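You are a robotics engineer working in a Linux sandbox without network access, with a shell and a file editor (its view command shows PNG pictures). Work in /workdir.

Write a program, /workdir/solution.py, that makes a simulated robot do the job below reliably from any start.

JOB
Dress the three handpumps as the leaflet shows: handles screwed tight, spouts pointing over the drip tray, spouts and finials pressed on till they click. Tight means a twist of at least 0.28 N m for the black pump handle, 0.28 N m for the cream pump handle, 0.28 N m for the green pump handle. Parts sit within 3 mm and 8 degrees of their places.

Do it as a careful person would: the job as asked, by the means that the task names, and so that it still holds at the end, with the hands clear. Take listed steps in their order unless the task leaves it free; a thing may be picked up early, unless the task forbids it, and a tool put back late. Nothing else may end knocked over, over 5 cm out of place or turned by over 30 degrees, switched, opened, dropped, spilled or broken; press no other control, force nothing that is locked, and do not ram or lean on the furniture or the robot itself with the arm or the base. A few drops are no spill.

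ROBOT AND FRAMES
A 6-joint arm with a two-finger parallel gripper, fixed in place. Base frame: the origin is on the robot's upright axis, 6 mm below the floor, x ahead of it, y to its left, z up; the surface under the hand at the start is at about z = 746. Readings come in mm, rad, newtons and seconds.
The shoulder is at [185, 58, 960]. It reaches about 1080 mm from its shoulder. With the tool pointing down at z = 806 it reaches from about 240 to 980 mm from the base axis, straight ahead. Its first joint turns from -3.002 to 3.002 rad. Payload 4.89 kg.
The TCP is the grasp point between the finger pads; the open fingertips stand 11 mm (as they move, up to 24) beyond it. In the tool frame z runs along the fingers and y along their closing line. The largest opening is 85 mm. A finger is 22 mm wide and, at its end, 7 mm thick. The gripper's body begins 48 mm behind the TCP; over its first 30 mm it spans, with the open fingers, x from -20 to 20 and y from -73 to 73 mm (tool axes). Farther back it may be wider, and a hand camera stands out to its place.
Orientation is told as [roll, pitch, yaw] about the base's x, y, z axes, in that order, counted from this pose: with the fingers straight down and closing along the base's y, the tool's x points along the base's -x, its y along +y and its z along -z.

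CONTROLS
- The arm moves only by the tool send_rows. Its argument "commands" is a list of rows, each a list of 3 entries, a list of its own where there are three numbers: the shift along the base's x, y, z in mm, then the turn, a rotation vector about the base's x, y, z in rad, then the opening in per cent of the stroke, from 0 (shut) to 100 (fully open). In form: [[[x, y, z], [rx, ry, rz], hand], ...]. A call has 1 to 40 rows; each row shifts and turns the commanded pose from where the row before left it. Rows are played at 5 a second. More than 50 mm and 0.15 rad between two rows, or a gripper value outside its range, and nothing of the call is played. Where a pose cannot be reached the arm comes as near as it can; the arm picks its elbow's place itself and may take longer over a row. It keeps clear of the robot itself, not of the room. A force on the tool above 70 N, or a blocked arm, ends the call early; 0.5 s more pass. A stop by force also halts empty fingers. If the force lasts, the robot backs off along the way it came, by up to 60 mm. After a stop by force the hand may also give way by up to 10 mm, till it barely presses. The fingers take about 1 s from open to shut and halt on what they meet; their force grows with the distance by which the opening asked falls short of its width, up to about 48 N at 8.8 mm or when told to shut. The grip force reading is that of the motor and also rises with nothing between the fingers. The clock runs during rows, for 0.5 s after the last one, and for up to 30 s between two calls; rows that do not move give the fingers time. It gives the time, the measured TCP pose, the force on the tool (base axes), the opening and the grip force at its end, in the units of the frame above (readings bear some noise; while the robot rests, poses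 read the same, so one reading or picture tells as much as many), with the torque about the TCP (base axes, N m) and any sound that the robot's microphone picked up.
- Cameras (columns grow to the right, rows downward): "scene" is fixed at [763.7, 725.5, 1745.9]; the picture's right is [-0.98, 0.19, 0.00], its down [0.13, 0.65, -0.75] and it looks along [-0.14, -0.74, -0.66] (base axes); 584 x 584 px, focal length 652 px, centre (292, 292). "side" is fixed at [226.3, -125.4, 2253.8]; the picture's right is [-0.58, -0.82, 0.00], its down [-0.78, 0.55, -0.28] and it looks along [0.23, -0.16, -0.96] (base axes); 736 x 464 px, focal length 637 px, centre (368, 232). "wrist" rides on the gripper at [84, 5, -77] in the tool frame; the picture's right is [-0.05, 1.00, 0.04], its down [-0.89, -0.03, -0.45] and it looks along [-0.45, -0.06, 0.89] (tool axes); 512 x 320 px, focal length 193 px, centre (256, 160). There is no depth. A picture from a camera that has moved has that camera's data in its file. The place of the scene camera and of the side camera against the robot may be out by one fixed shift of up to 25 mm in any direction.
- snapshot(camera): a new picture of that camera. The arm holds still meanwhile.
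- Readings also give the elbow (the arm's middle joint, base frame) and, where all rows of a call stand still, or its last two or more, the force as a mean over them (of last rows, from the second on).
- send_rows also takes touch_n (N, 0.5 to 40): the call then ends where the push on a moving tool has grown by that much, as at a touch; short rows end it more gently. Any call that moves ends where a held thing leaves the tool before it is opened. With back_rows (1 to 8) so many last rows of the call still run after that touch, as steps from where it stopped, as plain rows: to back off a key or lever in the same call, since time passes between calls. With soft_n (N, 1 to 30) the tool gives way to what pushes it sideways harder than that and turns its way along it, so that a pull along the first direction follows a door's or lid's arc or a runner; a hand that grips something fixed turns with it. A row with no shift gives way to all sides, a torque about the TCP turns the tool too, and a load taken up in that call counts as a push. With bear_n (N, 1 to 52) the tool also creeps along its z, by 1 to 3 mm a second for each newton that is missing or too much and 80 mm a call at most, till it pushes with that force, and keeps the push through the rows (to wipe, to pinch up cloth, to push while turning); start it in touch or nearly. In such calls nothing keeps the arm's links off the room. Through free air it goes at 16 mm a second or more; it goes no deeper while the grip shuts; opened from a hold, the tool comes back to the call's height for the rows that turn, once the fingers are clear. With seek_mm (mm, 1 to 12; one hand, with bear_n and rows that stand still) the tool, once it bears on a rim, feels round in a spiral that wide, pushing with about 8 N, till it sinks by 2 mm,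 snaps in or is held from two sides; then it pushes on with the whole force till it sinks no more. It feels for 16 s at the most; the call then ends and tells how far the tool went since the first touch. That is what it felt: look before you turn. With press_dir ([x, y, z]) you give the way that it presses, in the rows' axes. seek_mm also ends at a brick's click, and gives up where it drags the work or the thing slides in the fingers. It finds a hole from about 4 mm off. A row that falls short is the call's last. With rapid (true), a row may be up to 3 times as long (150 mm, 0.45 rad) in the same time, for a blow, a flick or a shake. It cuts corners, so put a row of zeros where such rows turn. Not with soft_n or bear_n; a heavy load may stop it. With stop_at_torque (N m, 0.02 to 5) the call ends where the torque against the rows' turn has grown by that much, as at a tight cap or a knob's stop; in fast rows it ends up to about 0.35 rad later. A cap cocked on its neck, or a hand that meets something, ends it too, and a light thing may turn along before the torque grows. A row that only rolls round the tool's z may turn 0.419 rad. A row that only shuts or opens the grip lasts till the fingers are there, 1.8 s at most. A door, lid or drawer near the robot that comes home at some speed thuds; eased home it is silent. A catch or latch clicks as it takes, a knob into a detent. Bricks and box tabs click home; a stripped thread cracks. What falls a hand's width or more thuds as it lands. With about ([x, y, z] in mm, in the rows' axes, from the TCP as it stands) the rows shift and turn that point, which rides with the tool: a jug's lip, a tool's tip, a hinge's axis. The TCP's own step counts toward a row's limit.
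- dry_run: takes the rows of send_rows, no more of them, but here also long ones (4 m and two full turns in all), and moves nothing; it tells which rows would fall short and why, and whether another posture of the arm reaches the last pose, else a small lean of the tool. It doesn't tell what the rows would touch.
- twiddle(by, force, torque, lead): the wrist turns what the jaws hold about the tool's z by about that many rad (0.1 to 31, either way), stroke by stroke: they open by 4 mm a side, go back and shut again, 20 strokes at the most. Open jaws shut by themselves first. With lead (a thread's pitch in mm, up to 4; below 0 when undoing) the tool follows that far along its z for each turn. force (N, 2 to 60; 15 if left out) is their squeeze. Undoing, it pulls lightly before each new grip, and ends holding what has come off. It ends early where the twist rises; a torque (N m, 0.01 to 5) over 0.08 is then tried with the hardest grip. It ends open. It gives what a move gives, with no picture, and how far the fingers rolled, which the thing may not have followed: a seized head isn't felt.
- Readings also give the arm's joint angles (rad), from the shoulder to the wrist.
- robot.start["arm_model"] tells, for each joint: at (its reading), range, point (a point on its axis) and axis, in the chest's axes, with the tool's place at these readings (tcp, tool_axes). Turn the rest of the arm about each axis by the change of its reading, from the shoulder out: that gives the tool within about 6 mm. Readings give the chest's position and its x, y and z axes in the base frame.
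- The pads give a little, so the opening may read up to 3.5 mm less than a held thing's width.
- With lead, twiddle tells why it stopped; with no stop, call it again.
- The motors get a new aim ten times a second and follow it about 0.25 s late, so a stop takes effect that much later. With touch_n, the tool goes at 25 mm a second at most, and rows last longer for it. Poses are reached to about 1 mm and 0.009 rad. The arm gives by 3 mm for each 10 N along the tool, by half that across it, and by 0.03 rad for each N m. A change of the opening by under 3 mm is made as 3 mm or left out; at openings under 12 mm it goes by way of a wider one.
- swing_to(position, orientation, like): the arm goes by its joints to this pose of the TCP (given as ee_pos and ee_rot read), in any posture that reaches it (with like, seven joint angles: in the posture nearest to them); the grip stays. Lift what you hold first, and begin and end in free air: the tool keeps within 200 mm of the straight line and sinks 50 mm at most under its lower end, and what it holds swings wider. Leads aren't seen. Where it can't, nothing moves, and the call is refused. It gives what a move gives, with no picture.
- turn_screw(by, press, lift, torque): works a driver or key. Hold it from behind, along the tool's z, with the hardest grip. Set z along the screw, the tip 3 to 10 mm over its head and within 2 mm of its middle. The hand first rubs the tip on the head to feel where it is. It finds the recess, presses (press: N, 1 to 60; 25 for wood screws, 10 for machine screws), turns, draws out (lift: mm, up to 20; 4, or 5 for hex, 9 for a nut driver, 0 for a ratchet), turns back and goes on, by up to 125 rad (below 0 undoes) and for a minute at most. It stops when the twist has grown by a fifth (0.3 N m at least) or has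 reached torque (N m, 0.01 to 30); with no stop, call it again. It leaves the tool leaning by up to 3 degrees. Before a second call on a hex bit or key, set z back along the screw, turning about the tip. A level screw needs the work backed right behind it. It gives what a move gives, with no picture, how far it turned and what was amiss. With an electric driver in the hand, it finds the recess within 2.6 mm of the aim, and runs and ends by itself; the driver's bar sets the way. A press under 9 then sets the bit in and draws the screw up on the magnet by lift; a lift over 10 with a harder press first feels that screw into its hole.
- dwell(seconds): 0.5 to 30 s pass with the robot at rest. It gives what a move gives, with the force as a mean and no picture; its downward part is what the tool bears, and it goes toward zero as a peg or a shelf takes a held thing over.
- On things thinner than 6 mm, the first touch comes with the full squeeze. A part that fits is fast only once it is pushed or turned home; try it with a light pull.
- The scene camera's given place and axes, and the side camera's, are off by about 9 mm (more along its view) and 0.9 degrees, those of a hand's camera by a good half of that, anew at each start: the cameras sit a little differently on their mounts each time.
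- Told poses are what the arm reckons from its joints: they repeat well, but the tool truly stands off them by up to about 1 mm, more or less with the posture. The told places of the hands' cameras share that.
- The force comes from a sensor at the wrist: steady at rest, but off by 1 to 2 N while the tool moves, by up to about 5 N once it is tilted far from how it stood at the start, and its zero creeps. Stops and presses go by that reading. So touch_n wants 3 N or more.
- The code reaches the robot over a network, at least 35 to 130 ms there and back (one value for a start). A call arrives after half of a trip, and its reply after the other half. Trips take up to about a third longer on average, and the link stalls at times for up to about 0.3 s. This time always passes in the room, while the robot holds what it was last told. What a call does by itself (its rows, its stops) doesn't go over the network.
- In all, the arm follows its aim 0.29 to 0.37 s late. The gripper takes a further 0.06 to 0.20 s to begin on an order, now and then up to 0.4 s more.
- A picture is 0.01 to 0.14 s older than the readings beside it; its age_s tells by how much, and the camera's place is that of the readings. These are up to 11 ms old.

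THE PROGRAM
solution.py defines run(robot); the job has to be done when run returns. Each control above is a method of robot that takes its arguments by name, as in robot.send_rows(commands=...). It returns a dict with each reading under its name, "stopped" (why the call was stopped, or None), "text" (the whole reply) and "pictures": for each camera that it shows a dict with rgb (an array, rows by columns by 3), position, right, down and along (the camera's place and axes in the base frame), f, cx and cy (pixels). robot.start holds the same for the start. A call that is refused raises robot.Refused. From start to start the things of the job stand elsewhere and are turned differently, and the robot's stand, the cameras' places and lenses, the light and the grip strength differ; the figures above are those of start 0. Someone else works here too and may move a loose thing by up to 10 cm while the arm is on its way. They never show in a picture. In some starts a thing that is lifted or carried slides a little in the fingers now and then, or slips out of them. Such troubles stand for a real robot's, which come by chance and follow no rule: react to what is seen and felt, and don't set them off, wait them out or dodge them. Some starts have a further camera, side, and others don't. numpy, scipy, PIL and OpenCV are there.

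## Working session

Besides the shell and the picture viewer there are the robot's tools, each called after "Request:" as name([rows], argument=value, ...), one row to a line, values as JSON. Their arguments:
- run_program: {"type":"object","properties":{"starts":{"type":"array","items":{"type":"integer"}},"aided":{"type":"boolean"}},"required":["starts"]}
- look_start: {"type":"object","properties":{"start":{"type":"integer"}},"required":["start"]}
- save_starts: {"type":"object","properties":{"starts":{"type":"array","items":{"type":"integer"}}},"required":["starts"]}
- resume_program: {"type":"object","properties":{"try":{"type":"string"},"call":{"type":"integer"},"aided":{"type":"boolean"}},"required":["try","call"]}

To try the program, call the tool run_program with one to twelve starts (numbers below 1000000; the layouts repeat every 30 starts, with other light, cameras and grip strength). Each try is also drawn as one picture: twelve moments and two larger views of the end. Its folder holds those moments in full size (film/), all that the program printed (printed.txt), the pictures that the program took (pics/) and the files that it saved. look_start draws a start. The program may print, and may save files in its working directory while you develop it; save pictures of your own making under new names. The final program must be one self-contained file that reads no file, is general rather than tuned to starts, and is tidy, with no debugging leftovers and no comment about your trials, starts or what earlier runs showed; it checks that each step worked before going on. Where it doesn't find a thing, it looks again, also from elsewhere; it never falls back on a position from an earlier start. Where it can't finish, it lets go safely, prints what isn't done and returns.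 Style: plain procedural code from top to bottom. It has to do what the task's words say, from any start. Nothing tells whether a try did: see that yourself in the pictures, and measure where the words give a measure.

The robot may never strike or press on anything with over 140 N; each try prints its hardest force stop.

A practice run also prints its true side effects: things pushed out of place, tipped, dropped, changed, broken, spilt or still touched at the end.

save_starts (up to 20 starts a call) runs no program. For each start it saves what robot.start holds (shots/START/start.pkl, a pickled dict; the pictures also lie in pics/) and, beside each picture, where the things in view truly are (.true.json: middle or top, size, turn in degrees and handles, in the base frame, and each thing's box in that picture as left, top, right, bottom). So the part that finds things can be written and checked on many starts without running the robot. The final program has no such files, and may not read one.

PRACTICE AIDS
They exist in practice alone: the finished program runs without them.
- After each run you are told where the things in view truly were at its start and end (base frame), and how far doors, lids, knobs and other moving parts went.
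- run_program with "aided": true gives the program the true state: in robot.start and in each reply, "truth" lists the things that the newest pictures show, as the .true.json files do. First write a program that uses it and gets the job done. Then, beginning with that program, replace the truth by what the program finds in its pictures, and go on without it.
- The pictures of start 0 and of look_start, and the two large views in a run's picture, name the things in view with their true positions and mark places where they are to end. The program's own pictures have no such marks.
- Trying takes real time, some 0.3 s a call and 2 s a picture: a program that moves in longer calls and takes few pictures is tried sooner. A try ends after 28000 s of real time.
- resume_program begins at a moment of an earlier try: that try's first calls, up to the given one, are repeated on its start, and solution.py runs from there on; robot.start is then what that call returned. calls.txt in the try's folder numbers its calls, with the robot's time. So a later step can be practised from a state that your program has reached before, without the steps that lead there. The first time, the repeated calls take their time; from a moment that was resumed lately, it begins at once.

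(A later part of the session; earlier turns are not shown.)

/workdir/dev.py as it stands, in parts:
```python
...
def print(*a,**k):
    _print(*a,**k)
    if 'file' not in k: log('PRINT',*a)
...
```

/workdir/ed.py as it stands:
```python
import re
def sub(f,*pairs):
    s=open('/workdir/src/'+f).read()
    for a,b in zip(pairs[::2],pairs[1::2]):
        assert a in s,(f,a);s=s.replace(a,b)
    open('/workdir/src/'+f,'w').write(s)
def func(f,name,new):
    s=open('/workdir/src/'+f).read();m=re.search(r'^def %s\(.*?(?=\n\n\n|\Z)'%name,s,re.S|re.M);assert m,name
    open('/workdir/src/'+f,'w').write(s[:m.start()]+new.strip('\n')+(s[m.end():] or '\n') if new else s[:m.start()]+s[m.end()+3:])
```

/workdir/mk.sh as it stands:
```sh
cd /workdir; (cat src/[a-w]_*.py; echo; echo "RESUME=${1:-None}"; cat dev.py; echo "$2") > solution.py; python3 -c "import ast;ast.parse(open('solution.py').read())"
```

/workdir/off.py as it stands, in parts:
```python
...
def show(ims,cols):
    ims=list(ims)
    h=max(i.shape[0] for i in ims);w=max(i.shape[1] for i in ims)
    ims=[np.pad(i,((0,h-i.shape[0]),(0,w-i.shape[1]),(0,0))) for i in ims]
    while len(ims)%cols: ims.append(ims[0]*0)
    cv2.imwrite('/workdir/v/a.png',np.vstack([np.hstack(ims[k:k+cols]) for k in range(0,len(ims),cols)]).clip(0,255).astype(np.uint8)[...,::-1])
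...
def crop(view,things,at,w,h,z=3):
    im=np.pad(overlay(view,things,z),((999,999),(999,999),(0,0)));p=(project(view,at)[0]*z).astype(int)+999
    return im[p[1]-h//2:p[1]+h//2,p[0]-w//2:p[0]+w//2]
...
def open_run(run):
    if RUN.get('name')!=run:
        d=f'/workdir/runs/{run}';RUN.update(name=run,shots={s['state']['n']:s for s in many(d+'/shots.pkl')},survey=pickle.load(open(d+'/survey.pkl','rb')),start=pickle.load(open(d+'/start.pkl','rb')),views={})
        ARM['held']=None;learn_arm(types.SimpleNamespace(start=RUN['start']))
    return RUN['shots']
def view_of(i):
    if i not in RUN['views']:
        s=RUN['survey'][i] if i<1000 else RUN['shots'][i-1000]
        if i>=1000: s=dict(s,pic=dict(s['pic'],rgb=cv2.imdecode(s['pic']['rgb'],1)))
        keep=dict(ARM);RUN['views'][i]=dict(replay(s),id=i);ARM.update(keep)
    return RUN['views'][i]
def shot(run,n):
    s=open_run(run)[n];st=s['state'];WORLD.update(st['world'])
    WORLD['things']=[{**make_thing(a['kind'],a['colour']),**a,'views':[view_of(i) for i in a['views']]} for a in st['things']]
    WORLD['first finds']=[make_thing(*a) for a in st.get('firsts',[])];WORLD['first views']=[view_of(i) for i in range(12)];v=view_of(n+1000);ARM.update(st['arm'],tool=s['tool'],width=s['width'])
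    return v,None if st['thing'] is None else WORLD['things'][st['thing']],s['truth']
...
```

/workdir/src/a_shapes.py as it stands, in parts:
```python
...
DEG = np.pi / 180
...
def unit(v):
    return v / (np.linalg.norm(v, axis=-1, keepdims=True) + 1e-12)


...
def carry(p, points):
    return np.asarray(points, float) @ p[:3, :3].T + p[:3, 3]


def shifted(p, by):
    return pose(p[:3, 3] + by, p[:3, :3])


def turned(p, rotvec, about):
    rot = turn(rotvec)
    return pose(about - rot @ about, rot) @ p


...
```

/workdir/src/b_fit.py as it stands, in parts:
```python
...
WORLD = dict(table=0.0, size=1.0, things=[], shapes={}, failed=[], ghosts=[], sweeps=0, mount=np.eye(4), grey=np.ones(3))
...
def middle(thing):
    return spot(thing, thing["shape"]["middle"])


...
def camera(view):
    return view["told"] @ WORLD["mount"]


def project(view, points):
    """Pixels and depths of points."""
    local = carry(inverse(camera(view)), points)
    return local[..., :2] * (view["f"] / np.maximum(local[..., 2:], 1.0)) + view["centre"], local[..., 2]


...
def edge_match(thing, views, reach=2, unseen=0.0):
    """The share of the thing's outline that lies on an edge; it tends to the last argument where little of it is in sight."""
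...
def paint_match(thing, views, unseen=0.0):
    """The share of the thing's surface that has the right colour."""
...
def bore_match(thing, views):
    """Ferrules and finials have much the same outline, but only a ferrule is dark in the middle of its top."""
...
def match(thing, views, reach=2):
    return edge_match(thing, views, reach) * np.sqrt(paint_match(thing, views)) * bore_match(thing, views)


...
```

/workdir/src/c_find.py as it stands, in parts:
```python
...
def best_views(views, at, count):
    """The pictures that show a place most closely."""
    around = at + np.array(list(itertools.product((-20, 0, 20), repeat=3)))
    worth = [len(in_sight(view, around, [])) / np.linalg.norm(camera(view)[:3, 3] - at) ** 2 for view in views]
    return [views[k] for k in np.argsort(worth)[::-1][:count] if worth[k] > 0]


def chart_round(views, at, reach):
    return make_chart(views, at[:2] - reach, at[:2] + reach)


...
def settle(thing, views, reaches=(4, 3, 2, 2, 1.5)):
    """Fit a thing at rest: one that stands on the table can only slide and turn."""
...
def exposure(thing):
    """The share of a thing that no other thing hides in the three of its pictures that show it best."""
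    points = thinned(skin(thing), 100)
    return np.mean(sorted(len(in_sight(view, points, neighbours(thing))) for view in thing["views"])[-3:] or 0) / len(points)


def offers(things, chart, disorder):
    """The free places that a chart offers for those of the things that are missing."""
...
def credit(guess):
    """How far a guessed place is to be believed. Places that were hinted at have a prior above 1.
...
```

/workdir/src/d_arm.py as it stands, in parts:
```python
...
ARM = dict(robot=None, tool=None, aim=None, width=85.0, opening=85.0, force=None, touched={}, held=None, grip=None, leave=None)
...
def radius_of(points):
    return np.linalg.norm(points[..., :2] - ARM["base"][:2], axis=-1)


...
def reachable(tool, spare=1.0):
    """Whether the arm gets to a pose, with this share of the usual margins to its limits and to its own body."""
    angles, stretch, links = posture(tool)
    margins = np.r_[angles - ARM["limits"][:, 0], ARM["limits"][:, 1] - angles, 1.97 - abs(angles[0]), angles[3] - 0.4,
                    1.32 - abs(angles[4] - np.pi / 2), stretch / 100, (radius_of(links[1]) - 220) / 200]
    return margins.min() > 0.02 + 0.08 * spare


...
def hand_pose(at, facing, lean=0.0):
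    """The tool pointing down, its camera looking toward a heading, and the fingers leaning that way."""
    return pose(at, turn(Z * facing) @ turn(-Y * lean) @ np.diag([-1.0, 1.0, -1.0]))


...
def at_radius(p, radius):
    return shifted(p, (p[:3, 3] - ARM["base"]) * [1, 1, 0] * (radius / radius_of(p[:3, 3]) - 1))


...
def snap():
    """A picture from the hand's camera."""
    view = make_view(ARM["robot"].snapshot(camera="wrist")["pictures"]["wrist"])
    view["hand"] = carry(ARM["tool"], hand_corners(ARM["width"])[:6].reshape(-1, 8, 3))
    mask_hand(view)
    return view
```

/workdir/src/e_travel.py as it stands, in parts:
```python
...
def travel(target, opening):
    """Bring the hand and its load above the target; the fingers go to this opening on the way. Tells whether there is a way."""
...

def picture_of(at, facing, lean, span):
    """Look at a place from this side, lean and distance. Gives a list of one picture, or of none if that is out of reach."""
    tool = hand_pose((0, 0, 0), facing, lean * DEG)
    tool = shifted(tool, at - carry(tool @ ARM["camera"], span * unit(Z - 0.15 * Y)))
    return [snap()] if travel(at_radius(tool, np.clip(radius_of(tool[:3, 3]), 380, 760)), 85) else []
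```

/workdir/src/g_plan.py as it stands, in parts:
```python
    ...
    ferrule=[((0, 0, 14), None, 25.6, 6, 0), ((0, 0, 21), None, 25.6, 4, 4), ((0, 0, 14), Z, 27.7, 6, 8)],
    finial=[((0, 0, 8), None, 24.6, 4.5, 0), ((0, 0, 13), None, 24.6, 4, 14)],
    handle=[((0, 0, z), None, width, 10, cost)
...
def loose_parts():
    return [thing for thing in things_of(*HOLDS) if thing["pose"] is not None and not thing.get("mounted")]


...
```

```bash
cd /workdir && cat src/c_find.py
```

```text
# ---------------------------------------------------------------- finding things

CELL = 3.0


def first(entry):
    return entry[0]


def make_chart(views, low, high):
    """A grid over a part of the table, on which the pictures are laid at one height after another."""
    return dict(views=views, low=np.array(low, float), shape=tuple(((np.array(high) - low) / CELL).astype(int)), layers={}, images={})


def laid_flat(chart, view, image, height):
    back = inverse(camera(view))
    lens = np.array([[view["f"], 0, view["centre"][0]], [0, view["f"], view["centre"][1]], [0, 0, 1]])
    warp = lens @ np.c_[back[:3, :2] * CELL, carry(back, [*chart["low"], height])]
    return cv2.warpPerspective(image, warp, chart["shape"], flags=cv2.INTER_LINEAR | cv2.WARP_INVERSE_MAP)


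def layer(chart, height, paint):
    """What the pictures agree on at a height: a paint's likeness or, with no paint, the edges' doubled direction."""
    if (height, paint) not in chart["layers"]:
        total, weights = 0, np.float32(0.1)
        for k, view in enumerate(chart["views"]):
            eye = camera(view)
            if (k, paint) not in chart["images"]:
                image = likeness(view["rgb"], paint) if paint else view["rgb"]
                chart["images"][k, paint] = cv2.GaussianBlur(image, (0, 0), 0.3 * CELL * view["f"] / (eye[2, 3] - WORLD["table"]))
            if k not in chart["images"]:
                rays = np.dstack([(np.indices(view["free"].shape)[::-1].transpose(1, 2, 0) - view["centre"]) / view["f"], 1 + 0 * view["free"]])
                chart["images"][k] = view["free"] * np.maximum(-unit(rays) @ eye[2, :3], 0).astype(np.float32) ** 4
            flat, weight = (laid_flat(chart, view, chart["images"][key], height) for key in ((k, paint), k))
            if not paint:
                gx, gy = gradients(flat)
                flat = np.stack([gx * gx - gy * gy, 2 * gx * gy]) @ np.ones(3, np.float32)
                flat /= np.hypot(*flat) + 0.06 ** 2
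            total, weights = total + flat * weight, weights + weight
        chart["layers"][height, paint] = total / weights
    return chart["layers"][height, paint]


def resting(thing, tilt, lift=0):
    """The thing's pose when it rests with this tilt (a rotation vector in degrees), with its middle over the origin."""
    rot = turn(np.array(tilt) * DEG)
    centre, low = rot @ thing["shape"]["middle"], (thing["shape"]["corners"] @ rot[2]).min()
    return pose(Z * (WORLD["table"] + lift) - np.r_[centre[:2], low] * size(thing), rot)


def candidates(chart, thing, rest, spins, count):
    """The places and turns at which a resting thing suits the chart best, as (merit, pose)."""
    model, shape, above = dict(thing, pose=rest), thing["shape"], np.array([20, 10, 9000])
    edges, low = shape["edges"][contour(model, above)], skin(model)[:, 2].min()
    edges = edges[~hidden_by(model, above, spot(model, edges[:, :3])) & (np.abs(unit(edges[:, 3:6]) @ rest[2, :3]) < 0.4)]
    edges = thinned(edges[spot(model, edges[:, :3])[:, 2] < low + 90], 70)
    index = thinned(np.flatnonzero((skin(model)[:, 2] < low + 60) & ~hidden_by(model, above, skin(model))), 40)
    points = spot(model, np.vstack([edges[:, :3], shape["inner"][index]]))
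    heights = 6 * np.round(points[:, 2] / 6)
    layers = [layer(chart, h, paint) for h, paint in zip(heights, [None] * len(edges) + list(shape["paint"][index]))]
    columns, rows = chart["shape"]
    best, best_spin = np.zeros((2, rows, columns), np.float32)
    for spin in spins:
        steps = np.round(points @ turn(Z * spin).T / CELL).astype(int)
        doubled = 2 * (heading(rest[:3, :3] @ edges[:, 3:6].T) + spin)
        sums = np.zeros((2, rows * columns), np.float32)
        for k, shift in enumerate(np.clip(steps[:, 1] * columns + steps[:, 0], 1 - rows * columns, rows * columns - 1)):
            target, source = (slice(max(s, 0), rows * columns + min(s, 0)) for s in (-shift, shift))
            if k < len(edges):
                sums[0, target] -= np.float32([np.cos(doubled[k]), np.sin(doubled[k])]) @ layers[k].reshape(2, -1)[:, source]
            else:
                sums[1, target] += layers[k].ravel()[source]
        merit = (sums[0] * sums[1] / max(len(edges) * len(index), 1)).reshape(rows, columns)
        best_spin[merit > best] = spin
        best = np.maximum(best, merit)
    found = []
    for _ in range(count):
        row, column = np.unravel_index(best.argmax(), best.shape)
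        found.append((best[row, column], pose([*(chart["low"] + CELL * np.array([column, row])), 0], turn(Z * best_spin[row, column])) @ rest))
        cv2.circle(best, (int(column), int(row)), 5, 0, -1)
    return found


def best_views(views, at, count):
    """The pictures that show a place most closely."""
    around = at + np.array(list(itertools.product((-20, 0, 20), repeat=3)))
    worth = [len(in_sight(view, around, [])) / np.linalg.norm(camera(view)[:3, 3] - at) ** 2 for view in views]
    return [views[k] for k in np.argsort(worth)[::-1][:count] if worth[k] > 0]


def chart_round(views, at, reach):
    return make_chart(views, at[:2] - reach, at[:2] + reach)


def whole_chart(views):
    eyes = np.array([camera(view)[:2, 3] for view in views])
    return make_chart(views, eyes.min(0) - 420, eyes.max(0) + 420)


def find_plinth(plinth, out, back):
    """Find the plinth, the table's height and the common size in two rows of pictures taken with the hand facing opposite ways."""
    rest, views = resting(plinth, (0, 0, 0)), out + back
    rough = candidates(whole_chart(out), plinth, rest, np.arange(0, 360, 3) * DEG, 1)[0][1]
    at, spins = rough[:3, 3], heading(rough[:3, 0]) + np.arange(-5, 6) * DEG
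    chart, tried = chart_round(out, at, 270), []
    for table, scale in itertools.product(WORLD["table"] + np.arange(-24, 25, 6), np.arange(0.88, 1.13, 0.02)):
        WORLD.update(table=table, size=scale)
        tried.append((*candidates(chart, plinth, resting(plinth, (0, 0, 0)), spins, 1)[0], table, scale))
    _, going, WORLD["table"], WORLD["size"] = max(tried, key=first)
    coming = candidates(chart_round(back, at, 270), plinth, resting(plinth, (0, 0, 0)), spins, 1)[0][1]
    error = np.clip((coming - going)[:3, 3] / 2, -15, 15)
    WORLD["mount"] = pose(error @ camera(best_views(out, at, 1)[0])[:3, :3])
    plinth["pose"] = shifted(going, error)
    calibrate([plinth], views, (6, 5, 5, 4, 4, 3, 3, 5, 4, 3, 2, 2, 1.5))


def take_best(thing, guesses, views):
    thing.update(max(guesses, key=lambda guess: edge_match(guess, views)))


def find_leaflet(leaflet, plinth, views):
    """The leaflet stands behind the plinth: find its foot, then one side, then the other."""
    chart, spins = chart_round(views, spot(plinth, (0, 380, 0)), 400), heading(plinth["pose"][:3, 0]) + np.arange(-25, 26) * DEG
    leaflet["size"] = 0.9
    foot = candidates(chart, leaflet, resting(leaflet, (0, 0, 0)), spins, 1)[0][1]
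    guess = dict(leaflet, pose=foot)
    views = [view for view in views if len(outline(guess, view, [])) > 10]
    fit(guess, views, (0, 5, 0, 0, 0, 2), frame=foot)
    take_best(guess, [dict(guess, pose=guess["pose"] @ pose(X * d)) for d in range(-150, 151, 3)], views)
    settle(guess, views)
    half = leaflet["shape"]["corners"][:, 0].max()
    take_best(leaflet, [dict(guess, size=0.9 + d, pose=guess["pose"] @ pose(X * side * half * d))
                        for side in (-1, 1) for d in np.arange(-0.15, 0.15, 0.005)], views)


def standing_spout(spout, foot, views):
    """How a spout is turned that stands in a hole at this place, as (merit, pose)."""
    near = best_views(views, foot + Z * 80, 5)
    guesses = [dict(spout, pose=pose(foot, turn(Z * spin))) for spin in np.arange(0, 360, 6) * DEG]
    guesses = sorted(guesses, key=lambda guess: -edge_match(guess, near, 4))[:6]
    for guess in guesses:
        fit(guess, near, (1, 1, 1, 3, 3, 6), frame=pose(foot + Z * 9))
    return max(((edge_match(guess, near), guess["pose"]) for guess in guesses), key=first)


def cups(rack):
    return spot(rack, [(x, 0, 14) for x in PUMPS])


def spout_holes(plinth, rack):
    return [*spot(plinth, [(x, 55, 31) for x in PUMPS])] + ([] if rack["pose"] is None else [*cups(rack)])


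def find_spouts(spouts, rack, views):
    """The spouts stand in the rack's cups: see which way round the rack stands, and how each spout is turned."""
    options = []
    for at in (rack["pose"], turned(rack["pose"], Z * np.pi, middle(rack))):
        rack["pose"] = at
        settle(rack, best_views(views, middle(rack), 5))
        found = [standing_spout(spouts[0], foot, views) for foot in cups(rack)]
        options.append((sum(map(first, found)), rack["pose"], found))
    _, rack["pose"], found = max(options, key=first)
    for spout, (merit, at) in zip(spouts, found):
        spout.update(pose=at if merit > 0.35 else None, score=merit)


def overlaps(thing):
    """Whether the thing would lie inside another one."""
    points = spot(thing, thinned(thing["shape"]["inner"], 150))
    near = [t for t in neighbours(thing) if np.linalg.norm(middle(t) - middle(thing)) < t["shape"]["radius"] + thing["shape"]["radius"]]
    return any((depth_in(t, points) > 0).mean() > 0.12 for t in near)


def upright(thing):
    return thing["pose"][2, 2] > 0.97


def settle(thing, views, reaches=(4, 3, 2, 2, 1.5)):
    """Fit a thing at rest: one that stands on the table can only slide and turn."""
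    spin = 0 if thing["kind"] in ROUND else 5
    standing = abs(thing["pose"][2, 2]) > 0.9999 and abs(spot(thing, thing["shape"]["corners"])[:, 2].min() - WORLD["table"]) < 0.5
    fit(thing, views, (5, 5, 0, 0, 0, spin) if standing else (5, 5, 5, 4, 4, spin), reaches, pose(middle(thing), thing["pose"][:3, :3]))
    sunk = WORLD["table"] - 1.5 - spot(thing, thing["shape"]["corners"])[:, 2].min()
    thing.update(pose=shifted(thing["pose"], Z * max(sunk, 0)), views=views)


# The tilts in which things can rest; the first one is the usual one.
TILTS = dict(handle=[(87, 0, 0), (0, 0, 0)], ferrule=[(0, 0, 0), (90, 0, 0)], finial=[(0, 0, 0), (93, 0, 0)],
             collar=[(0, 0, 0), (90, 0, 0), (180, 0, 0)], clip=[(0, 0, 0), (90, 0, 0), (-129, 0, 0)], spout=[(0, 90, 0), (0, -90, 0)])
ROUND = ("collar", "ferrule", "finial", "handle")


def rests_of(thing, disorder):
    """How a thing may rest, on the table or on other things: as usual (0), also on other faces (1), or aslant (2)."""
    tilts = TILTS.get(thing["kind"], [(0, 0, 0)])
    if disorder == 0:
        return [resting(thing, tilts[0], lift) for lift in ((0, 12) if thing["kind"] == "handle" else (0,))]
    if disorder == 2:
        counts = {a: 1 if thing["kind"] in ROUND else round(14 * np.sin(a * DEG)) for a in range(20, 170 if thing["kind"] in TILTS else 30, 20)}
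        tilts = [a * turn(Z * 2 * np.pi * k / count) @ X for a, count in counts.items() for k in range(count)]
    rests = [resting(thing, tilt, lift) for tilt in tilts for lift in ((0, 12, 26) if disorder == 1 else (2, 18))]
    return [rest for rest in rests if middle(dict(thing, pose=rest))[2] < WORLD["table"] + 90]


def exposure(thing):
    """The share of a thing that no other thing hides in the three of its pictures that show it best."""
    points = thinned(skin(thing), 100)
    return np.mean(sorted(len(in_sight(view, points, neighbours(thing))) for view in thing["views"])[-3:] or 0) / len(points)


def offers(things, chart, disorder):
    """The free places that a chart offers for those of the things that are missing."""
    things, guesses = [thing for thing in things if thing["pose"] is None], []
    for thing in {id(t["shape"]): t for t in things}.values():
        for k, rest in enumerate(rests_of(thing, disorder)):
            step = 7 if thing["kind"] in ROUND and abs(rest[2, 2]) > 0.99 else min(6 / thing["shape"]["radius"], 0.3)
            places = candidates(chart, thing, rest, np.arange(0, 2 * np.pi, step), 60)
            free = (guess for guess in (dict(thing, pose=at) for merit, at in places if merit > 0.02) if not overlaps(guess))
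            for guess in itertools.islice(free, len(things) + (4, 4, 1)[disorder]):
                if disorder == 2:
                    settle(guess, best_views(chart["views"], middle(guess), 4), (8, 7, 6, 5))
                guesses.append(dict(guess, prior=0.85 if k and disorder or disorder == 2 else 1))
    return guesses


def credit(guess):
    """How far a guessed place is to be believed. Places that were hinted at have a prior above 1.

    Any other place counts less if it is mostly hidden, or if it looked much the same when the thing still lay elsewhere.
    All count less where a faint find came to nothing.
    """
    worth = match(guess, guess["views"])
    if guess["prior"] <= 1:
        firsts = [np.linalg.norm(middle(t) - middle(guess)) for t in WORLD["first finds"] if t["shape"] is guess["shape"]]
        if len(firsts) == sum(t["shape"] is guess["shape"] for t in WORLD["things"]) and min(firsts) > 25:
            worth -= 0.6 * max(match(guess, best_views(WORLD["first views"], middle(guess), 5)) - 0.12, 0)
        worth *= min(0.3 + exposure(guess), 1)
    ghosts = sum(np.linalg.norm((middle(guess) - at) * [1, 1, 4]) < 20 for at in WORLD["ghosts"])
    return worth * guess["prior"] * 0.8 ** min(ghosts, 3)


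def assign(things, guesses, views, least):
    """Give each missing thing the best of the guessed places."""
    guesses = [dict(guess) for guess in guesses if any(t["pose"] is None and t["shape"] is guess["shape"] for t in things)]
    for guess in guesses:
        settle(guess, best_views(views, middle(guess), 6))
        guess["score"] = credit(guess)
    for guess in sorted(guesses, key=lambda guess: -guess["score"]):
        wanting = [t for t in things if t["pose"] is None and t["shape"] is guess["shape"]]
        if wanting and guess["score"] > least and not overlaps(guess):
            wanting[0].update(pose=guess["pose"], views=guess["views"], score=guess["score"])
```

```bash
cd /workdir && export OMP_NUM_THREADS=1 OPENBLAS_NUM_THREADS=1 && sed -n 832,876p runs/043_start102/log.txt | cut -c1-130; cat > t42.py <<'E'
from off import *
import off
S=open_run('043_start102');print(sorted(n for n in S if 790<n<880))
print(ARM['base'],ARM['upper'],ARM['fore'],ARM['hand'],ARM['crank'])
ims=[]
for n in [n for n in sorted(S) if 797<n<=812]:
    v,t,T=shot('043_start102',n)
    q=[q for q in T if 'finial' in q['name'] and q['centre'][0]>1000]
    t=[t for t in loose_parts()][0]
    print(n,q and (q[0]['centre'],q[0].get('tilt'),q[0]['yaw']),radius_of(middle(t)),middle(t),t['pose'][:3,2],camera(v)[:3,3])
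    ims.append(crop(v,[t],middle(t),240,240,6))
show(ims,4)
E
python3 t42.py
```

```text
 797 1934.5 PLAN False
 797 1934.5 PRINT Trouble: no such part lies where the hand can take it.
 798 1939.5     . (1, array([0. , 0. , 6.1]))  p [544.9, -321.9, 1103.4] F [2.4, -0.2, 0.0] T [-0.07, 0.15, -0.11] w 40.6    
 799 1945.0     . (20, array([224.3,  49.2, -96.1]))  p [769.1, -272.9, 1007.4] F [0.9, -0.1, -0.6] T [-0.04, 0.04, 0.0] w 85.1   
 801 1949.5     . (18, array([ 6. , 15.4,  1.7]))  p [774.9, -256.9, 1008.7] F [1.4, -1.5, -0.6] T [0.16, 0.14, -0.03] w 85.1    
 803 1954.0     . (18, array([ 9.5, 26.6, -1.2]))  p [784.9, -231.2, 1008.0] F [0.2, -1.4, -0.3] T [0.13, -0.04, -0.05] w 85.1    
 805 1958.2     . (13, array([-16. , -42.9,  -5.1]))  p [768.7, -273.4, 1002.6] F [0.9, -1.0, -1.4] T [0.11, 0.07, -0.02] w 85.1  
 807 1962.9     . (19, array([-13.2, -33.2, -13.3]))  p [756.0, -307.2, 989.4] F [2.1, -0.4, -0.7] T [0.0, 0.19, 0.04] w 85.1    
 809 1967.5     . (19, array([ 36.3, 103.7,  -0.1]))  p [792.1, -203.8, 989.2] F [0.8, -1.5, 0.2] T [0.14, 0.02, -0.06] w 85.1    
 811 1972.2     . (19, array([ -4.7, -16.7,  13.7]))  p [787.3, -220.2, 1002.9] F [0.1, -0.9, -0.4] T [0.07, -0.04, -0.07] w 85.1 
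 813 1980.6     . (32, array([-517.9, -468.7,  108.3]))  p [269.3, -689.1, 1111.9] F [0.2, -1.0, -0.9] T [0.09, -0.02, -0.09] w 85
 815 1984.3     . (14, array([188.9,  89.2,  -0.7]))  p [458.5, -599.8, 1111.1] F [0.5, -1.1, -0.2] T [0.08, 0.01, -0.06] w 85.1  
 817 1987.9     . (14, array([155. , 139.3,   0.1]))  p [613.2, -460.8, 1111.1] F [0.1, -1.1, 0.4] T [0.11, -0.06, -0.08] w 85.1  
 819 1991.6     . (14, array([109.2, 178.3,   0.1]))  p [722.7, -282.2, 1111.3] F [0.0, -1.1, 0.1] T [0.1, -0.09, -0.06] w 85.1   
 821 1995.2     . (14, array([ 52.9, 201.6,  -0.1]))  p [775.6, -81.1, 1111.0] F [0.0, -1.5, -0.2] T [0.14, -0.08, -0.03] w 85.1  
 823 1998.9     . (14, array([ -7. , 209. ,   0.2]))  p [769.0, 128.3, 1110.9] F [0.4, -0.9, -0.3] T [0.04, -0.04, -0.01] w 85.1  
 825 2002.5     . (14, array([-66.8, 197.5,   0.3]))  p [701.8, 325.6, 1111.5] F [1.7, -1.6, -0.4] T [0.16, 0.15, -0.07] w 85.1   
 827 2009.4     . (30, array([-195.8,  -99.4,   -0.3]))  p [506.5, 226.5, 1110.7] F [0.5, -1.1, -0.9] T [0.14, 0.02, -0.05] w 85.1
 829 2013.1     . (14, array([  53.3, -209.9,    0.5]))  p [559.3, 17.0, 1111.3] F [0.8, -0.8, -1.2] T [0.1, 0.05, 0.03] w 85.1   
 831 2016.8     . (14, array([ -39.3, -213.2,   -0.1]))  p [520.0, -195.9, 1111.8] F [0.6, -0.6, -1.2] T [0.06, 0.0, 0.02] w 85.1 
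 833 2020.4     . (14, array([-126. , -176.2,   -0.6]))  p [394.2, -372.2, 1110.9] F [1.7, -0.2, -0.5] T [-0.01, 0.15, 0.04] w 85.
 835 2024.0     . (14, array([-188.7, -106.2,    0.3]))  p [205.1, -478.8, 1111.5] F [1.1, -0.7, -0.5] T [0.03, 0.03, 0.02] w 85.1
 836 2024.0 REVIEW []
 836 2024.0 PLAN False
 836 2024.0 PRINT Trouble: no such part lies where the hand can take it.
 837 2047.2     . (29, array([ 564.1,  205.5, -103.9]))  p [769.7, -273.1, 1007.3] F [1.2, -0.8, -1.0] T [0.06, 0.07, -0.01] w 85.
 839 2051.6     . (18, array([ 5.4, 15.4,  1.9]))  p [774.6, -257.9, 1009.0] F [0.6, -0.4, -0.6] T [-0.02, 0.02, -0.03] w 85.1    
 841 2056.1     . (18, array([ 9.7, 27.5, -1.4]))  p [784.6, -230.4, 1007.6] F [0.2, -1.4, -0.1] T [0.14, -0.05, -0.05] w 85.1    
 843 2060.3     . (13, array([-15.7, -43.9,  -4.5]))  p [769.3, -274.3, 1003.1] F [0.3, -0.5, -1.2] T [0.05, -0.01, -0.03] w 85.1 
 845 2064.9     . (19, array([-13.9, -32.5, -13.7]))  p [755.2, -306.9, 990.0] F [1.0, 0.3, -1.2] T [-0.09, 0.01, -0.01] w 85.1   
 847 2069.6     . (19, array([ 37.1, 103.2,  -0.6]))  p [792.1, -203.3, 989.1] F [0.5, -1.2, -0.2] T [0.07, -0.05, -0.03] w 85.1  
 849 2074.2     . (19, array([ -4.8, -17.4,  14. ]))  p [787.6, -220.8, 1002.9] F [-0.4, -1.6, -0.7] T [0.18, -0.12, -0.08] w 85.1
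 851 2081.5     . (26, array([-85.4, 546.6, 108.3]))  p [702.0, 325.8, 1111.1] F [0.4, -1.2, -1.0] T [0.13, 0.0, -0.04] w 85.1    
 853 2085.2     . (14, array([  66.6, -197.9,    0.1]))  p [768.3, 127.7, 1111.6] F [1.1, -0.6, -1.4] T [0.08, 0.11, 0.02] w 85.1 
 855 2088.8     . (14, array([   7.3, -208.3,   -0.4]))  p [776.1, -80.4, 1111.1] F [0.6, -0.3, -1.2] T [-0.01, 0.0, 0.01] w 85.1 
 857 2092.5     . (14, array([ -53.7, -202.1,    0.1]))  p [721.5, -282.3, 1111.7] F [1.5, -0.5, -1.3] T [0.05, 0.1, 0.05] w 85.1 
 859 2096.1     . (14, array([-107.9, -178.2,   -0.5]))  p [614.2, -460.8, 1111.0] F [1.6, -0.5, -0.9] T [0.02, 0.13, 0.02] w 85.1
 861 2099.8     . (14, array([-156. , -139.1,    0.2]))  p [457.8, -600.3, 1110.9] F [0.9, -0.6, -0.9] T [0.04, 0.02, 0.0] w 85.1 
 863 2103.4     . (14, array([-188.4,  -88.6,    0.3]))  p [269.7, -688.8, 1111.5] F [1.2, -0.9, -0.8] T [0.06, 0.05, 0.02] w 85.1
 865 2110.3     . (30, array([-64.2, 210.4,  -0.3]))  p [205.4, -479.6, 1111.4] F [0.2, -1.6, -0.7] T [0.17, -0.04, -0.1] w 85.1  
 867 2113.9     . (14, array([188.6, 107.5,  -0.2]))  p [393.7, -371.8, 1110.8] F [-0.1, -1.8, -0.9] T [0.17, -0.11, -0.09] w 85.1
 869 2117.6     . (14, array([126.3, 175.6,   0.4]))  p [519.9, -196.3, 1111.2] F [0.3, -1.7, -0.3] T [0.18, -0.05, -0.08] w 85.1 
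 871 2121.2     . (14, array([ 39.9, 212.9,   0. ]))  p [559.9, 16.9, 1111.5] F [1.2, -1.2, -0.2] T [0.11, 0.06, -0.08] w 85.1    
 873 2124.9     . (14, array([-53.9, 209.3,  -0.3]))  p [506.0, 225.7, 1110.5] F [1.4, -1.1, -0.1] T [0.1, 0.08, -0.06] w 85.1    
 874 2124.9 REVIEW [('finial', [1048.0, -348.0, 761.0], 0.32)]
[797, 800, 802, 804, 806, 808, 810, 812, 814, 816, 818, 820, 822, 824, 826, 828, 830, 832, 834, 836, 838, 840, 842, 844, 846, 848, 850, 852, 854, 856, 858, 860, 862, 864, 866, 868, 870, 872, 874, 876, 878]
[ 60.1   0.  959.8] 424.97964151084335 391.92226207087754 242.09306999999998 100.02728
800 ([1044.0, -342.0, 758.0], 98, -151.0) 1038.9342341229608 [1040.44 -343.99  765.47] [-0.73  0.38  0.56] [ 793.1  -212.3  1103.19]
802 ([1044.0, -342.0, 758.0], 98, -151.0) 1038.9342341229608 [1040.44 -343.99  765.47] [-0.73  0.38  0.56] [ 699.72 -227.53 1091.72]
804 ([1044.0, -342.0, 758.0], 98, -151.0) 1038.9342341229608 [1040.44 -343.99  765.47] [-0.73  0.38  0.56] [ 760.73 -291.8  1103.29]Traceback (most recent call last):
  File "/workdir/t42.py", line 9, in <module>
    t=[t for t in loose_parts()][0]
      ~~~~~~~~~~~~~~~~~~~~~~~~~~^^^
IndexError: list index out of range
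```

View /workdir/v/a.png

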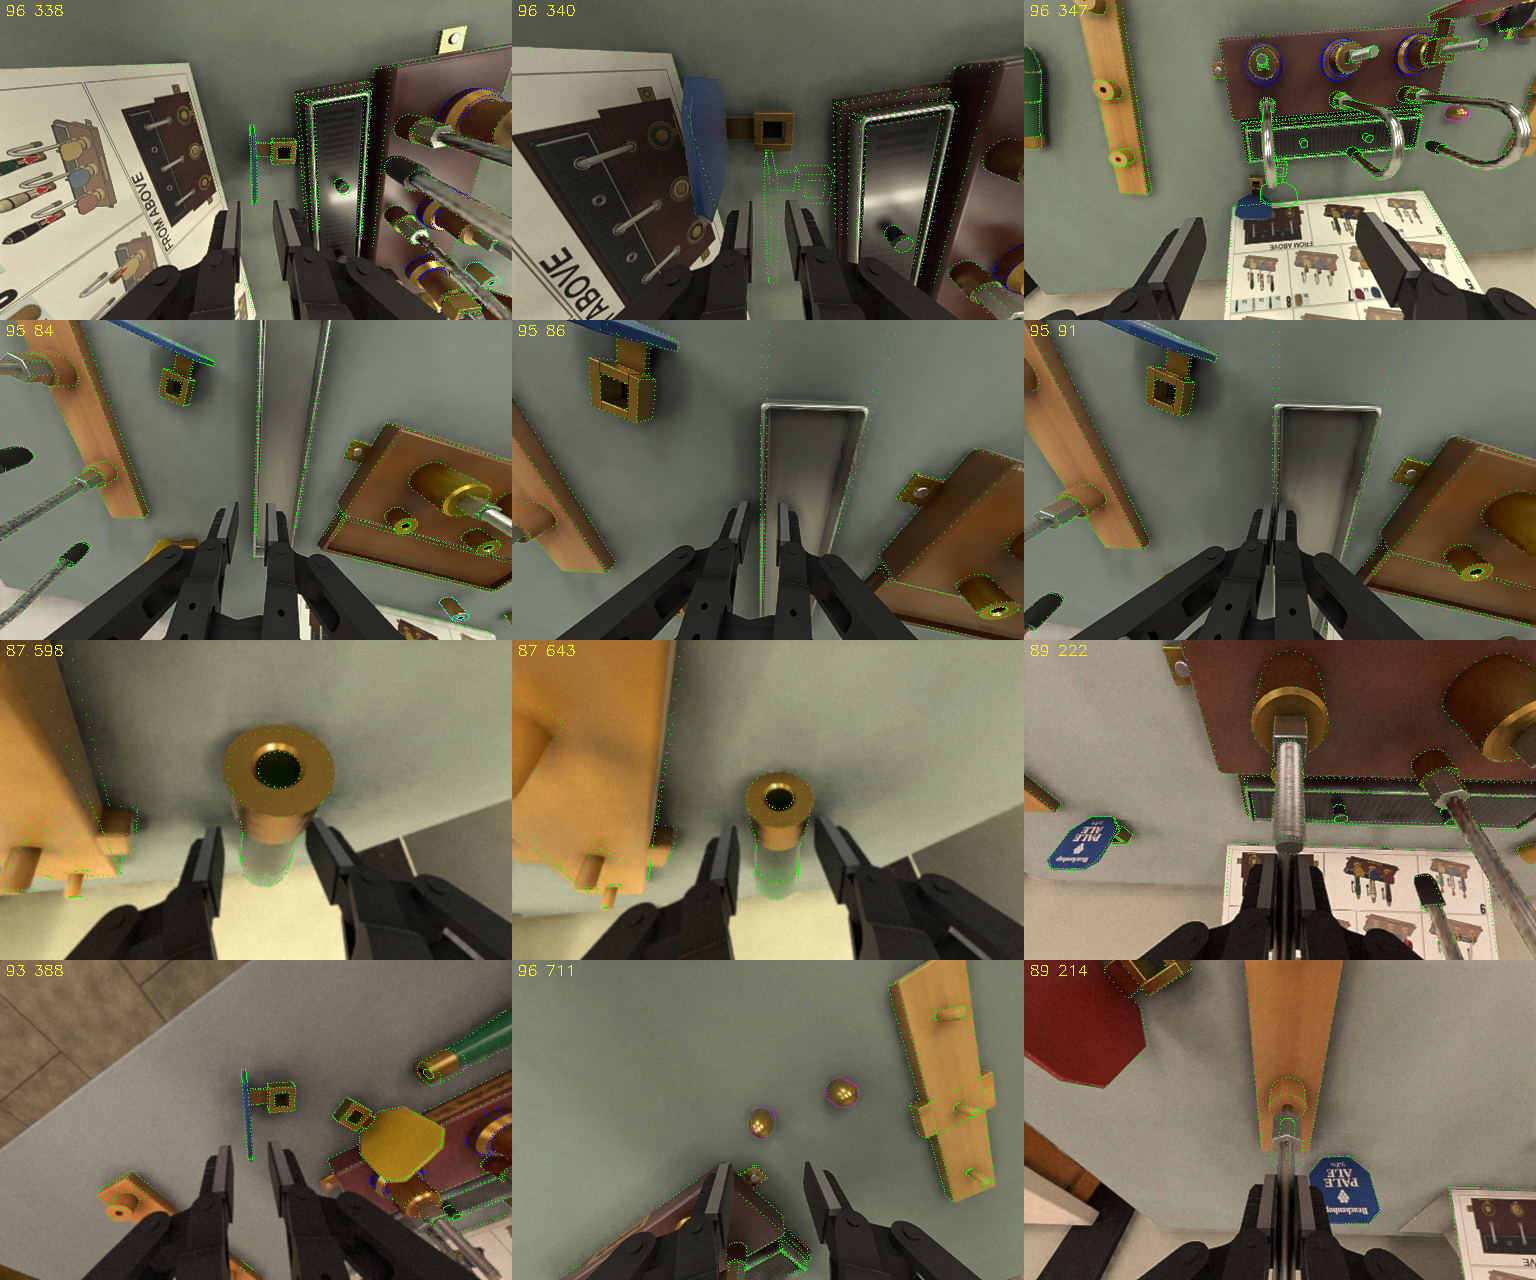

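```bash
cd /workdir && export OMP_NUM_THREADS=1 OPENBLAS_NUM_THREADS=1 && grep -n -A4 '"finial"' src/a_shapes.py; grep -n -A3 "^def turned" src/a_shapes.py; cat > e9.py <<'E'
from ed import *
func('e_travel.py','picture_of','''
def picture_of(at, facing, lean, span):
    """Look at a place from this side, lean and distance; at a far place, more from the robot's side.

    Gives a list of one picture, or of none if that is out of reach.
    """
    tool = hand_pose((0, 0, 0), facing, lean * DEG)
    tool = shifted(tool, at - carry(tool @ ARM["camera"], span * unit(Z - 0.15 * Y)))
    tool = at_radius(tool, max(radius_of(tool[:3, 3]), 380))
    for slant in range(0, 41, 5):
        slanted = turned(tool, slant * DEG * unit(np.cross(at - ARM["base"], Z)), at)
        if reachable(slanted) and travel(slanted, 85):
            return [snap()]
    return []
''')
sub('g_plan.py','''((0, 0, 13), None, 24.6, 4, 14)],''','''((0, 0, 13), None, 24.6, 4, 14), ((0, 0, 14.5), Z, 29, 6, 18)],''')
E
PYTHONPATH=. python3 e9.py; sh mk.sh "('043_start102',797,20)"
```

```text
133:    if kind == "finial":
134-        return [lathe("brass", [(12.3, 0), (12.3, 12), (11.6, 17), (9.5, 22.5), (6, 27), (2, 29)])]
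135-    if kind == "clip":
136-        edge = [(16, 0), (33, 20), (33, 62), (20, 74)]
137-        plate = np.array([(k * x, y, z) for x, z in edge for k in (-1, 1) for y in (-37.3, -33.7)], float)
52:def turned(p, rotvec, about):
53-    rot = turn(rotvec)
54-    return pose(about - rot @ about, rot) @ p
55-
```

Request:
resume_program(try="043_start102", call=797, aided=true)

```text
start 102: the program ran to its end; ended at 3223 s after 502 calls; force stops 0; side effects: none; picture: runs/044_start102/film.png
truly, at the start (base frame, mm): drip tray middle [461.0, -258.0, 757.0], turned -132.0 degrees; drip grid middle [294.0, -492.0, 761.0], turned -17.0 degrees; pillar collar middle [652.0, -17.0, 754.0], turned -130.0 degrees; red pump clip middle [492.0, -562.0, 784.0], turned -83.0 degrees; handle ferrule middle [624.0, -127.0, 760.0], turned 55.0 degrees; pillar collar middle [529.0, 3.0, 754.0], turned 35.0 degrees; blue pump clip middle [222.0, -780.0, 784.0], turned 119.0 degrees; handle ferrule middle [505.0, -119.0, 760.0], turned -113.0 degrees; pillar collar middle [749.0, -186.0, 754.0], turned -105.0 degrees; yellow pump clip middle [367.0, -220.0, 784.0], turned 146.0 degrees; handle ferrule middle [801.0, -263.0, 760.0], turned 5.0 degrees; black pump handle middle [843.0, 76.0, 763.0], turned 83.0 degrees; brass finial middle [902.0, -219.0, 761.0], turned 33.0 degrees; swan neck spout middle [230.0, -572.0, 847.0], turned -136.0 degrees; cream pump handle middle [781.0, 182.0, 763.0], turned 55.0 degrees; brass finial middle [585.0, -50.0, 761.0], turned 2.0 degrees
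truly, at the end (base frame, mm): drip tray middle [651.0, -404.0, 763.0], turned -129.0 degrees; drip grid middle [650.0, -404.0, 772.0], turned -129.0 degrees; pillar collar middle [625.0, -239.0, 785.0], turned 101.0 degrees; red pump clip middle [615.0, -231.0, 860.0], turned -129.0 degrees; handle ferrule middle [554.0, -327.0, 853.0], turned 92.0 degrees; pillar collar middle [483.0, -414.0, 785.0], turned -173.0 degrees; blue pump clip middle [544.0, -319.0, 860.0], turned -129.0 degrees; handle ferrule middle [624.0, -238.0, 853.0], turned -32.0 degrees; pillar collar middle [554.0, -327.0, 785.0], turned 51.0 degrees; yellow pump clip middle [475.0, -406.0, 860.0], turned -130.0 degrees; handle ferrule middle [483.0, -414.0, 853.0], turned 131.0 degrees; black pump handle middle [624.0, -239.0, 952.0], turned -153.0 degrees; brass finial middle [1044.0, -342.0, 758.0], turned -151.0 degrees; swan neck spout middle [692.0, -293.0, 865.0], turned -129.0 degrees; cream pump handle middle [554.0, -326.0, 952.0], turned -61.0 degrees; brass finial middle [624.0, -239.0, 1040.0], turned 156.0 degrees
Trouble: no such part lies where the hand can take it.
Trouble: no such part lies where the hand can take it.
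Trouble: no such part lies where the hand can take it.
Trouble: no such part lies where the hand can take it.
Trouble: no such part lies where the hand can take it.
Trouble: no such part lies where the hand can take it.
Trouble: no such part lies where the hand can take it.
Trouble: no such part lies where the hand can take it.
Trouble: no such part lies where the hand can take it.
Trouble: no such part lies where the hand can take it.
Trouble: no such part lies where the hand can take it.
Trouble: no such part lies where the hand can take it.
Trouble: no such part lies where the hand can take it.
Trouble: no such part lies where the hand can take it.
Not done: finial.
plinth [ 553.5 -326.4  746.2] yaw -128.9 s 1.021 real 865
```

```bash
cd /workdir && export OMP_NUM_THREADS=1 OPENBLAS_NUM_THREADS=1 && grep -E "REVIEW" runs/044_start102/log.txt | cut -c1-200; cat > t42.py <<'E'
from off import *
import off
R='044_start102'
S=open_run(R);print(sorted(n for n in S if 790<n<850))
ims=[]
at=np.array([1044,-342,758.])
v,t,T=shot(R,min(n for n in S if n>837));t=loose_parts()[0];print(t['pose'])
for n in [n for n in sorted(S) if 797<n<=812]:
    v=view_of(n+1000)
    ims.append(crop(v,[t],at,240,240,6))
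    print(n,camera(v)[:3,3],project(v,at),match(t,[v]),edge_match(t,[v]),paint_match(t,[v]))
ims.append(cv2.resize(v['rgb'],(240,150)))
show(ims,4)
E
python3 t42.py
```

```text
 836 2025.5 REVIEW [('finial', None, 0.39)]
 874 2121.8 REVIEW [('finial', None, 0.39)]
 912 2220.3 REVIEW [('finial', None, 0.39)]
 950 2315.5 REVIEW [('finial', None, 0.39)]
 988 2413.2 REVIEW [('finial', None, 0.39)]
1026 2508.3 REVIEW [('finial', None, 0.39)]
1064 2606.1 REVIEW [('finial', None, 0.39)]
1102 2700.5 REVIEW [('finial', None, 0.39)]
1140 2798.1 REVIEW [('finial', None, 0.39)]
1178 2892.4 REVIEW [('finial', [1048.0, -346.0, 761.0], 0.3)]
1216 3002.4 REVIEW [('finial', None, 0.3)]
1254 3097.4 REVIEW [('finial', None, 0.3)]
1292 3195.2 REVIEW [('finial', None, 0.3)]
[800, 802, 804, 806, 808, 810, 812, 814, 816, 818, 820, 822, 824, 826, 828, 830, 832, 834, 836, 838, 840, 842, 844, 846, 848]Traceback (most recent call last):
  File "/workdir/t42.py", line 7, in <module>
    v,t,T=shot(R,min(n for n in S if n>837));t=loose_parts()[0];print(t['pose'])
                                               ~~~~~~~~~~~~~^^^
IndexError: list index out of range
```

View /workdir/v/a.png

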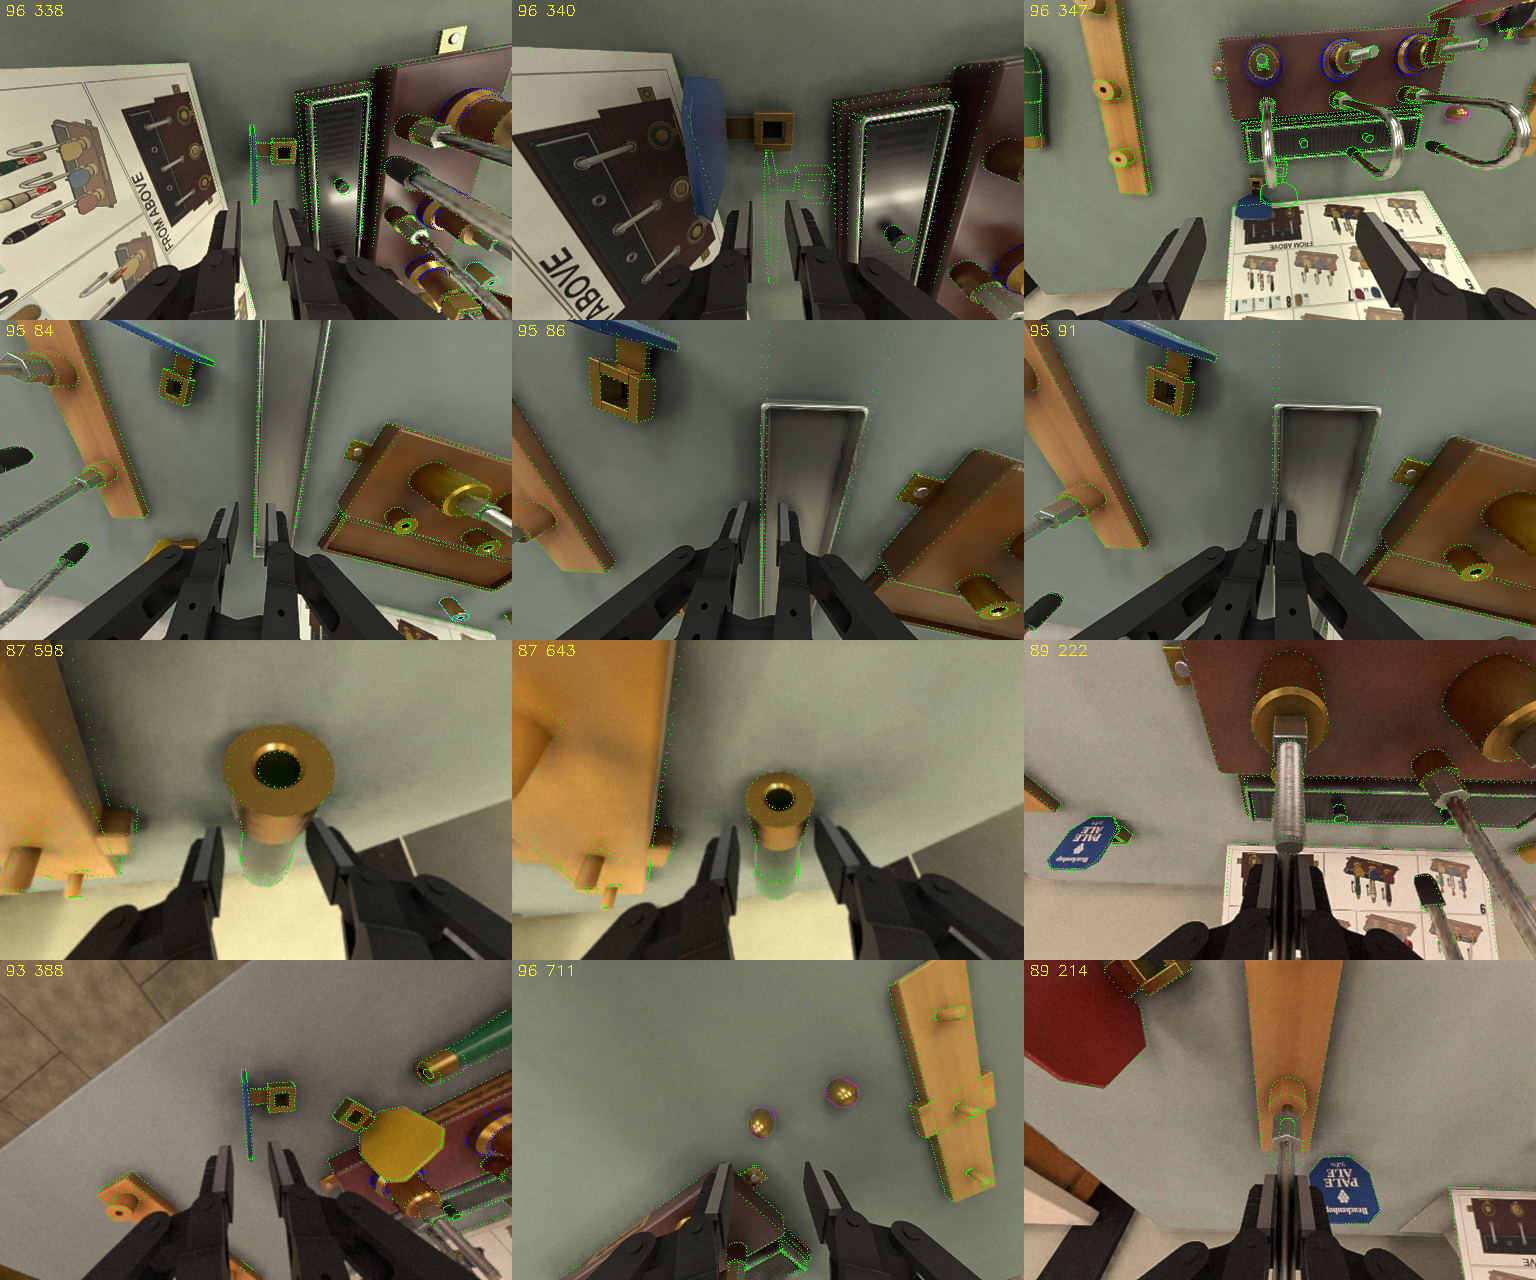

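```bash
cd /workdir && export OMP_NUM_THREADS=1 OPENBLAS_NUM_THREADS=1 && rm v/a.png; cat > t42.py <<'E'
from off import *
import off
R='044_start102'
S=open_run(R)
ims=[]
at=np.array([1044,-342,758.])
v,t,T=shot(R,800);t=loose_parts()[0];print(t['pose'],WORLD['ghosts'])
V=[view_of(n+1000) for n in sorted(S) if 797<n<=812]
t['pose']=None
G=offers([t],chart_round(V,at,240),1)
for g in G:
    settle(g,best_views(V,middle(g),6));g['score']=credit(g)
G.sort(key=lambda g:-g['score'])
for g in G[:6]: print(middle(g),g['pose'][:3,2],'%.2f edge %.2f paint %.2f bore %.2f exp %.2f first %.2f'%(g['score'],edge_match(g,g['views']),paint_match(g,g['views']),bore_match(g,g['views']),exposure(g),match(g,best_views(WORLD['first views'],middle(g),5))))
for v in V:
    ims.append(crop(v,G[:1],at,200,200,6))
    print(camera(v)[:3,3],project(v,at))
ims.append(cv2.resize(v['rgb'],(200,125)))
show(ims,4)
E
python3 t42.py
```

```text
[[  -0.47    0.49   -0.73 1051.29]
 [  -0.88   -0.28    0.38 -349.61]
 [  -0.02    0.83    0.56  757.12]
 [   0.      0.      0.      1.  ]] []
[1047.7  -346.44  761.03] [0. 0. 1.] 0.39 edge 0.41 paint 0.89 bore 1.00 exp 1.00 first 0.00
[1046.51 -345.67  763.54] [-0.01  0.02  1.  ] 0.32 edge 0.40 paint 0.90 bore 1.00 exp 1.00 first 0.00
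[1043.89 -342.14  757.11] [-0.67  0.74 -0.06] 0.29 edge 0.36 paint 0.87 bore 1.00 exp 1.00 first 0.00
[1043.26 -342.13  758.16] [-0.68  0.73 -0.06] 0.29 edge 0.36 paint 0.87 bore 1.00 exp 1.00 first 0.00
[ 911.13 -117.56  770.92] [0.63 0.78 0.01] 0.27 edge 0.35 paint 0.84 bore 1.00 exp 1.00 first 0.10
[1044.48 -343.35  771.36] [-0.06  0.07  1.  ] 0.26 edge 0.33 paint 0.82 bore 1.00 exp 1.00 first 0.00
[ 934.58 -271.37 1081.08] (array([257.62, 130.91]), array(344.63))
[ 846.7  -282.24 1038.93] (array([257.68, 133.44]), array(345.36))
[ 894.59 -329.   1072.34] (array([254.47, 134.55]), array(345.46))
[ 947.71 -420.24 1084.28] (array([253.59, 133.04]), array(345.89))
[ 815.48 -421.43 1015.96] (array([255.5 , 132.86]), array(350.4))
[ 924.28 -155.44 1025.4 ] (array([259.53, 131.97]), array(343.85))
[1012.69 -216.86 1079.74] (array([256.24, 129.46]), array(342.59))
```

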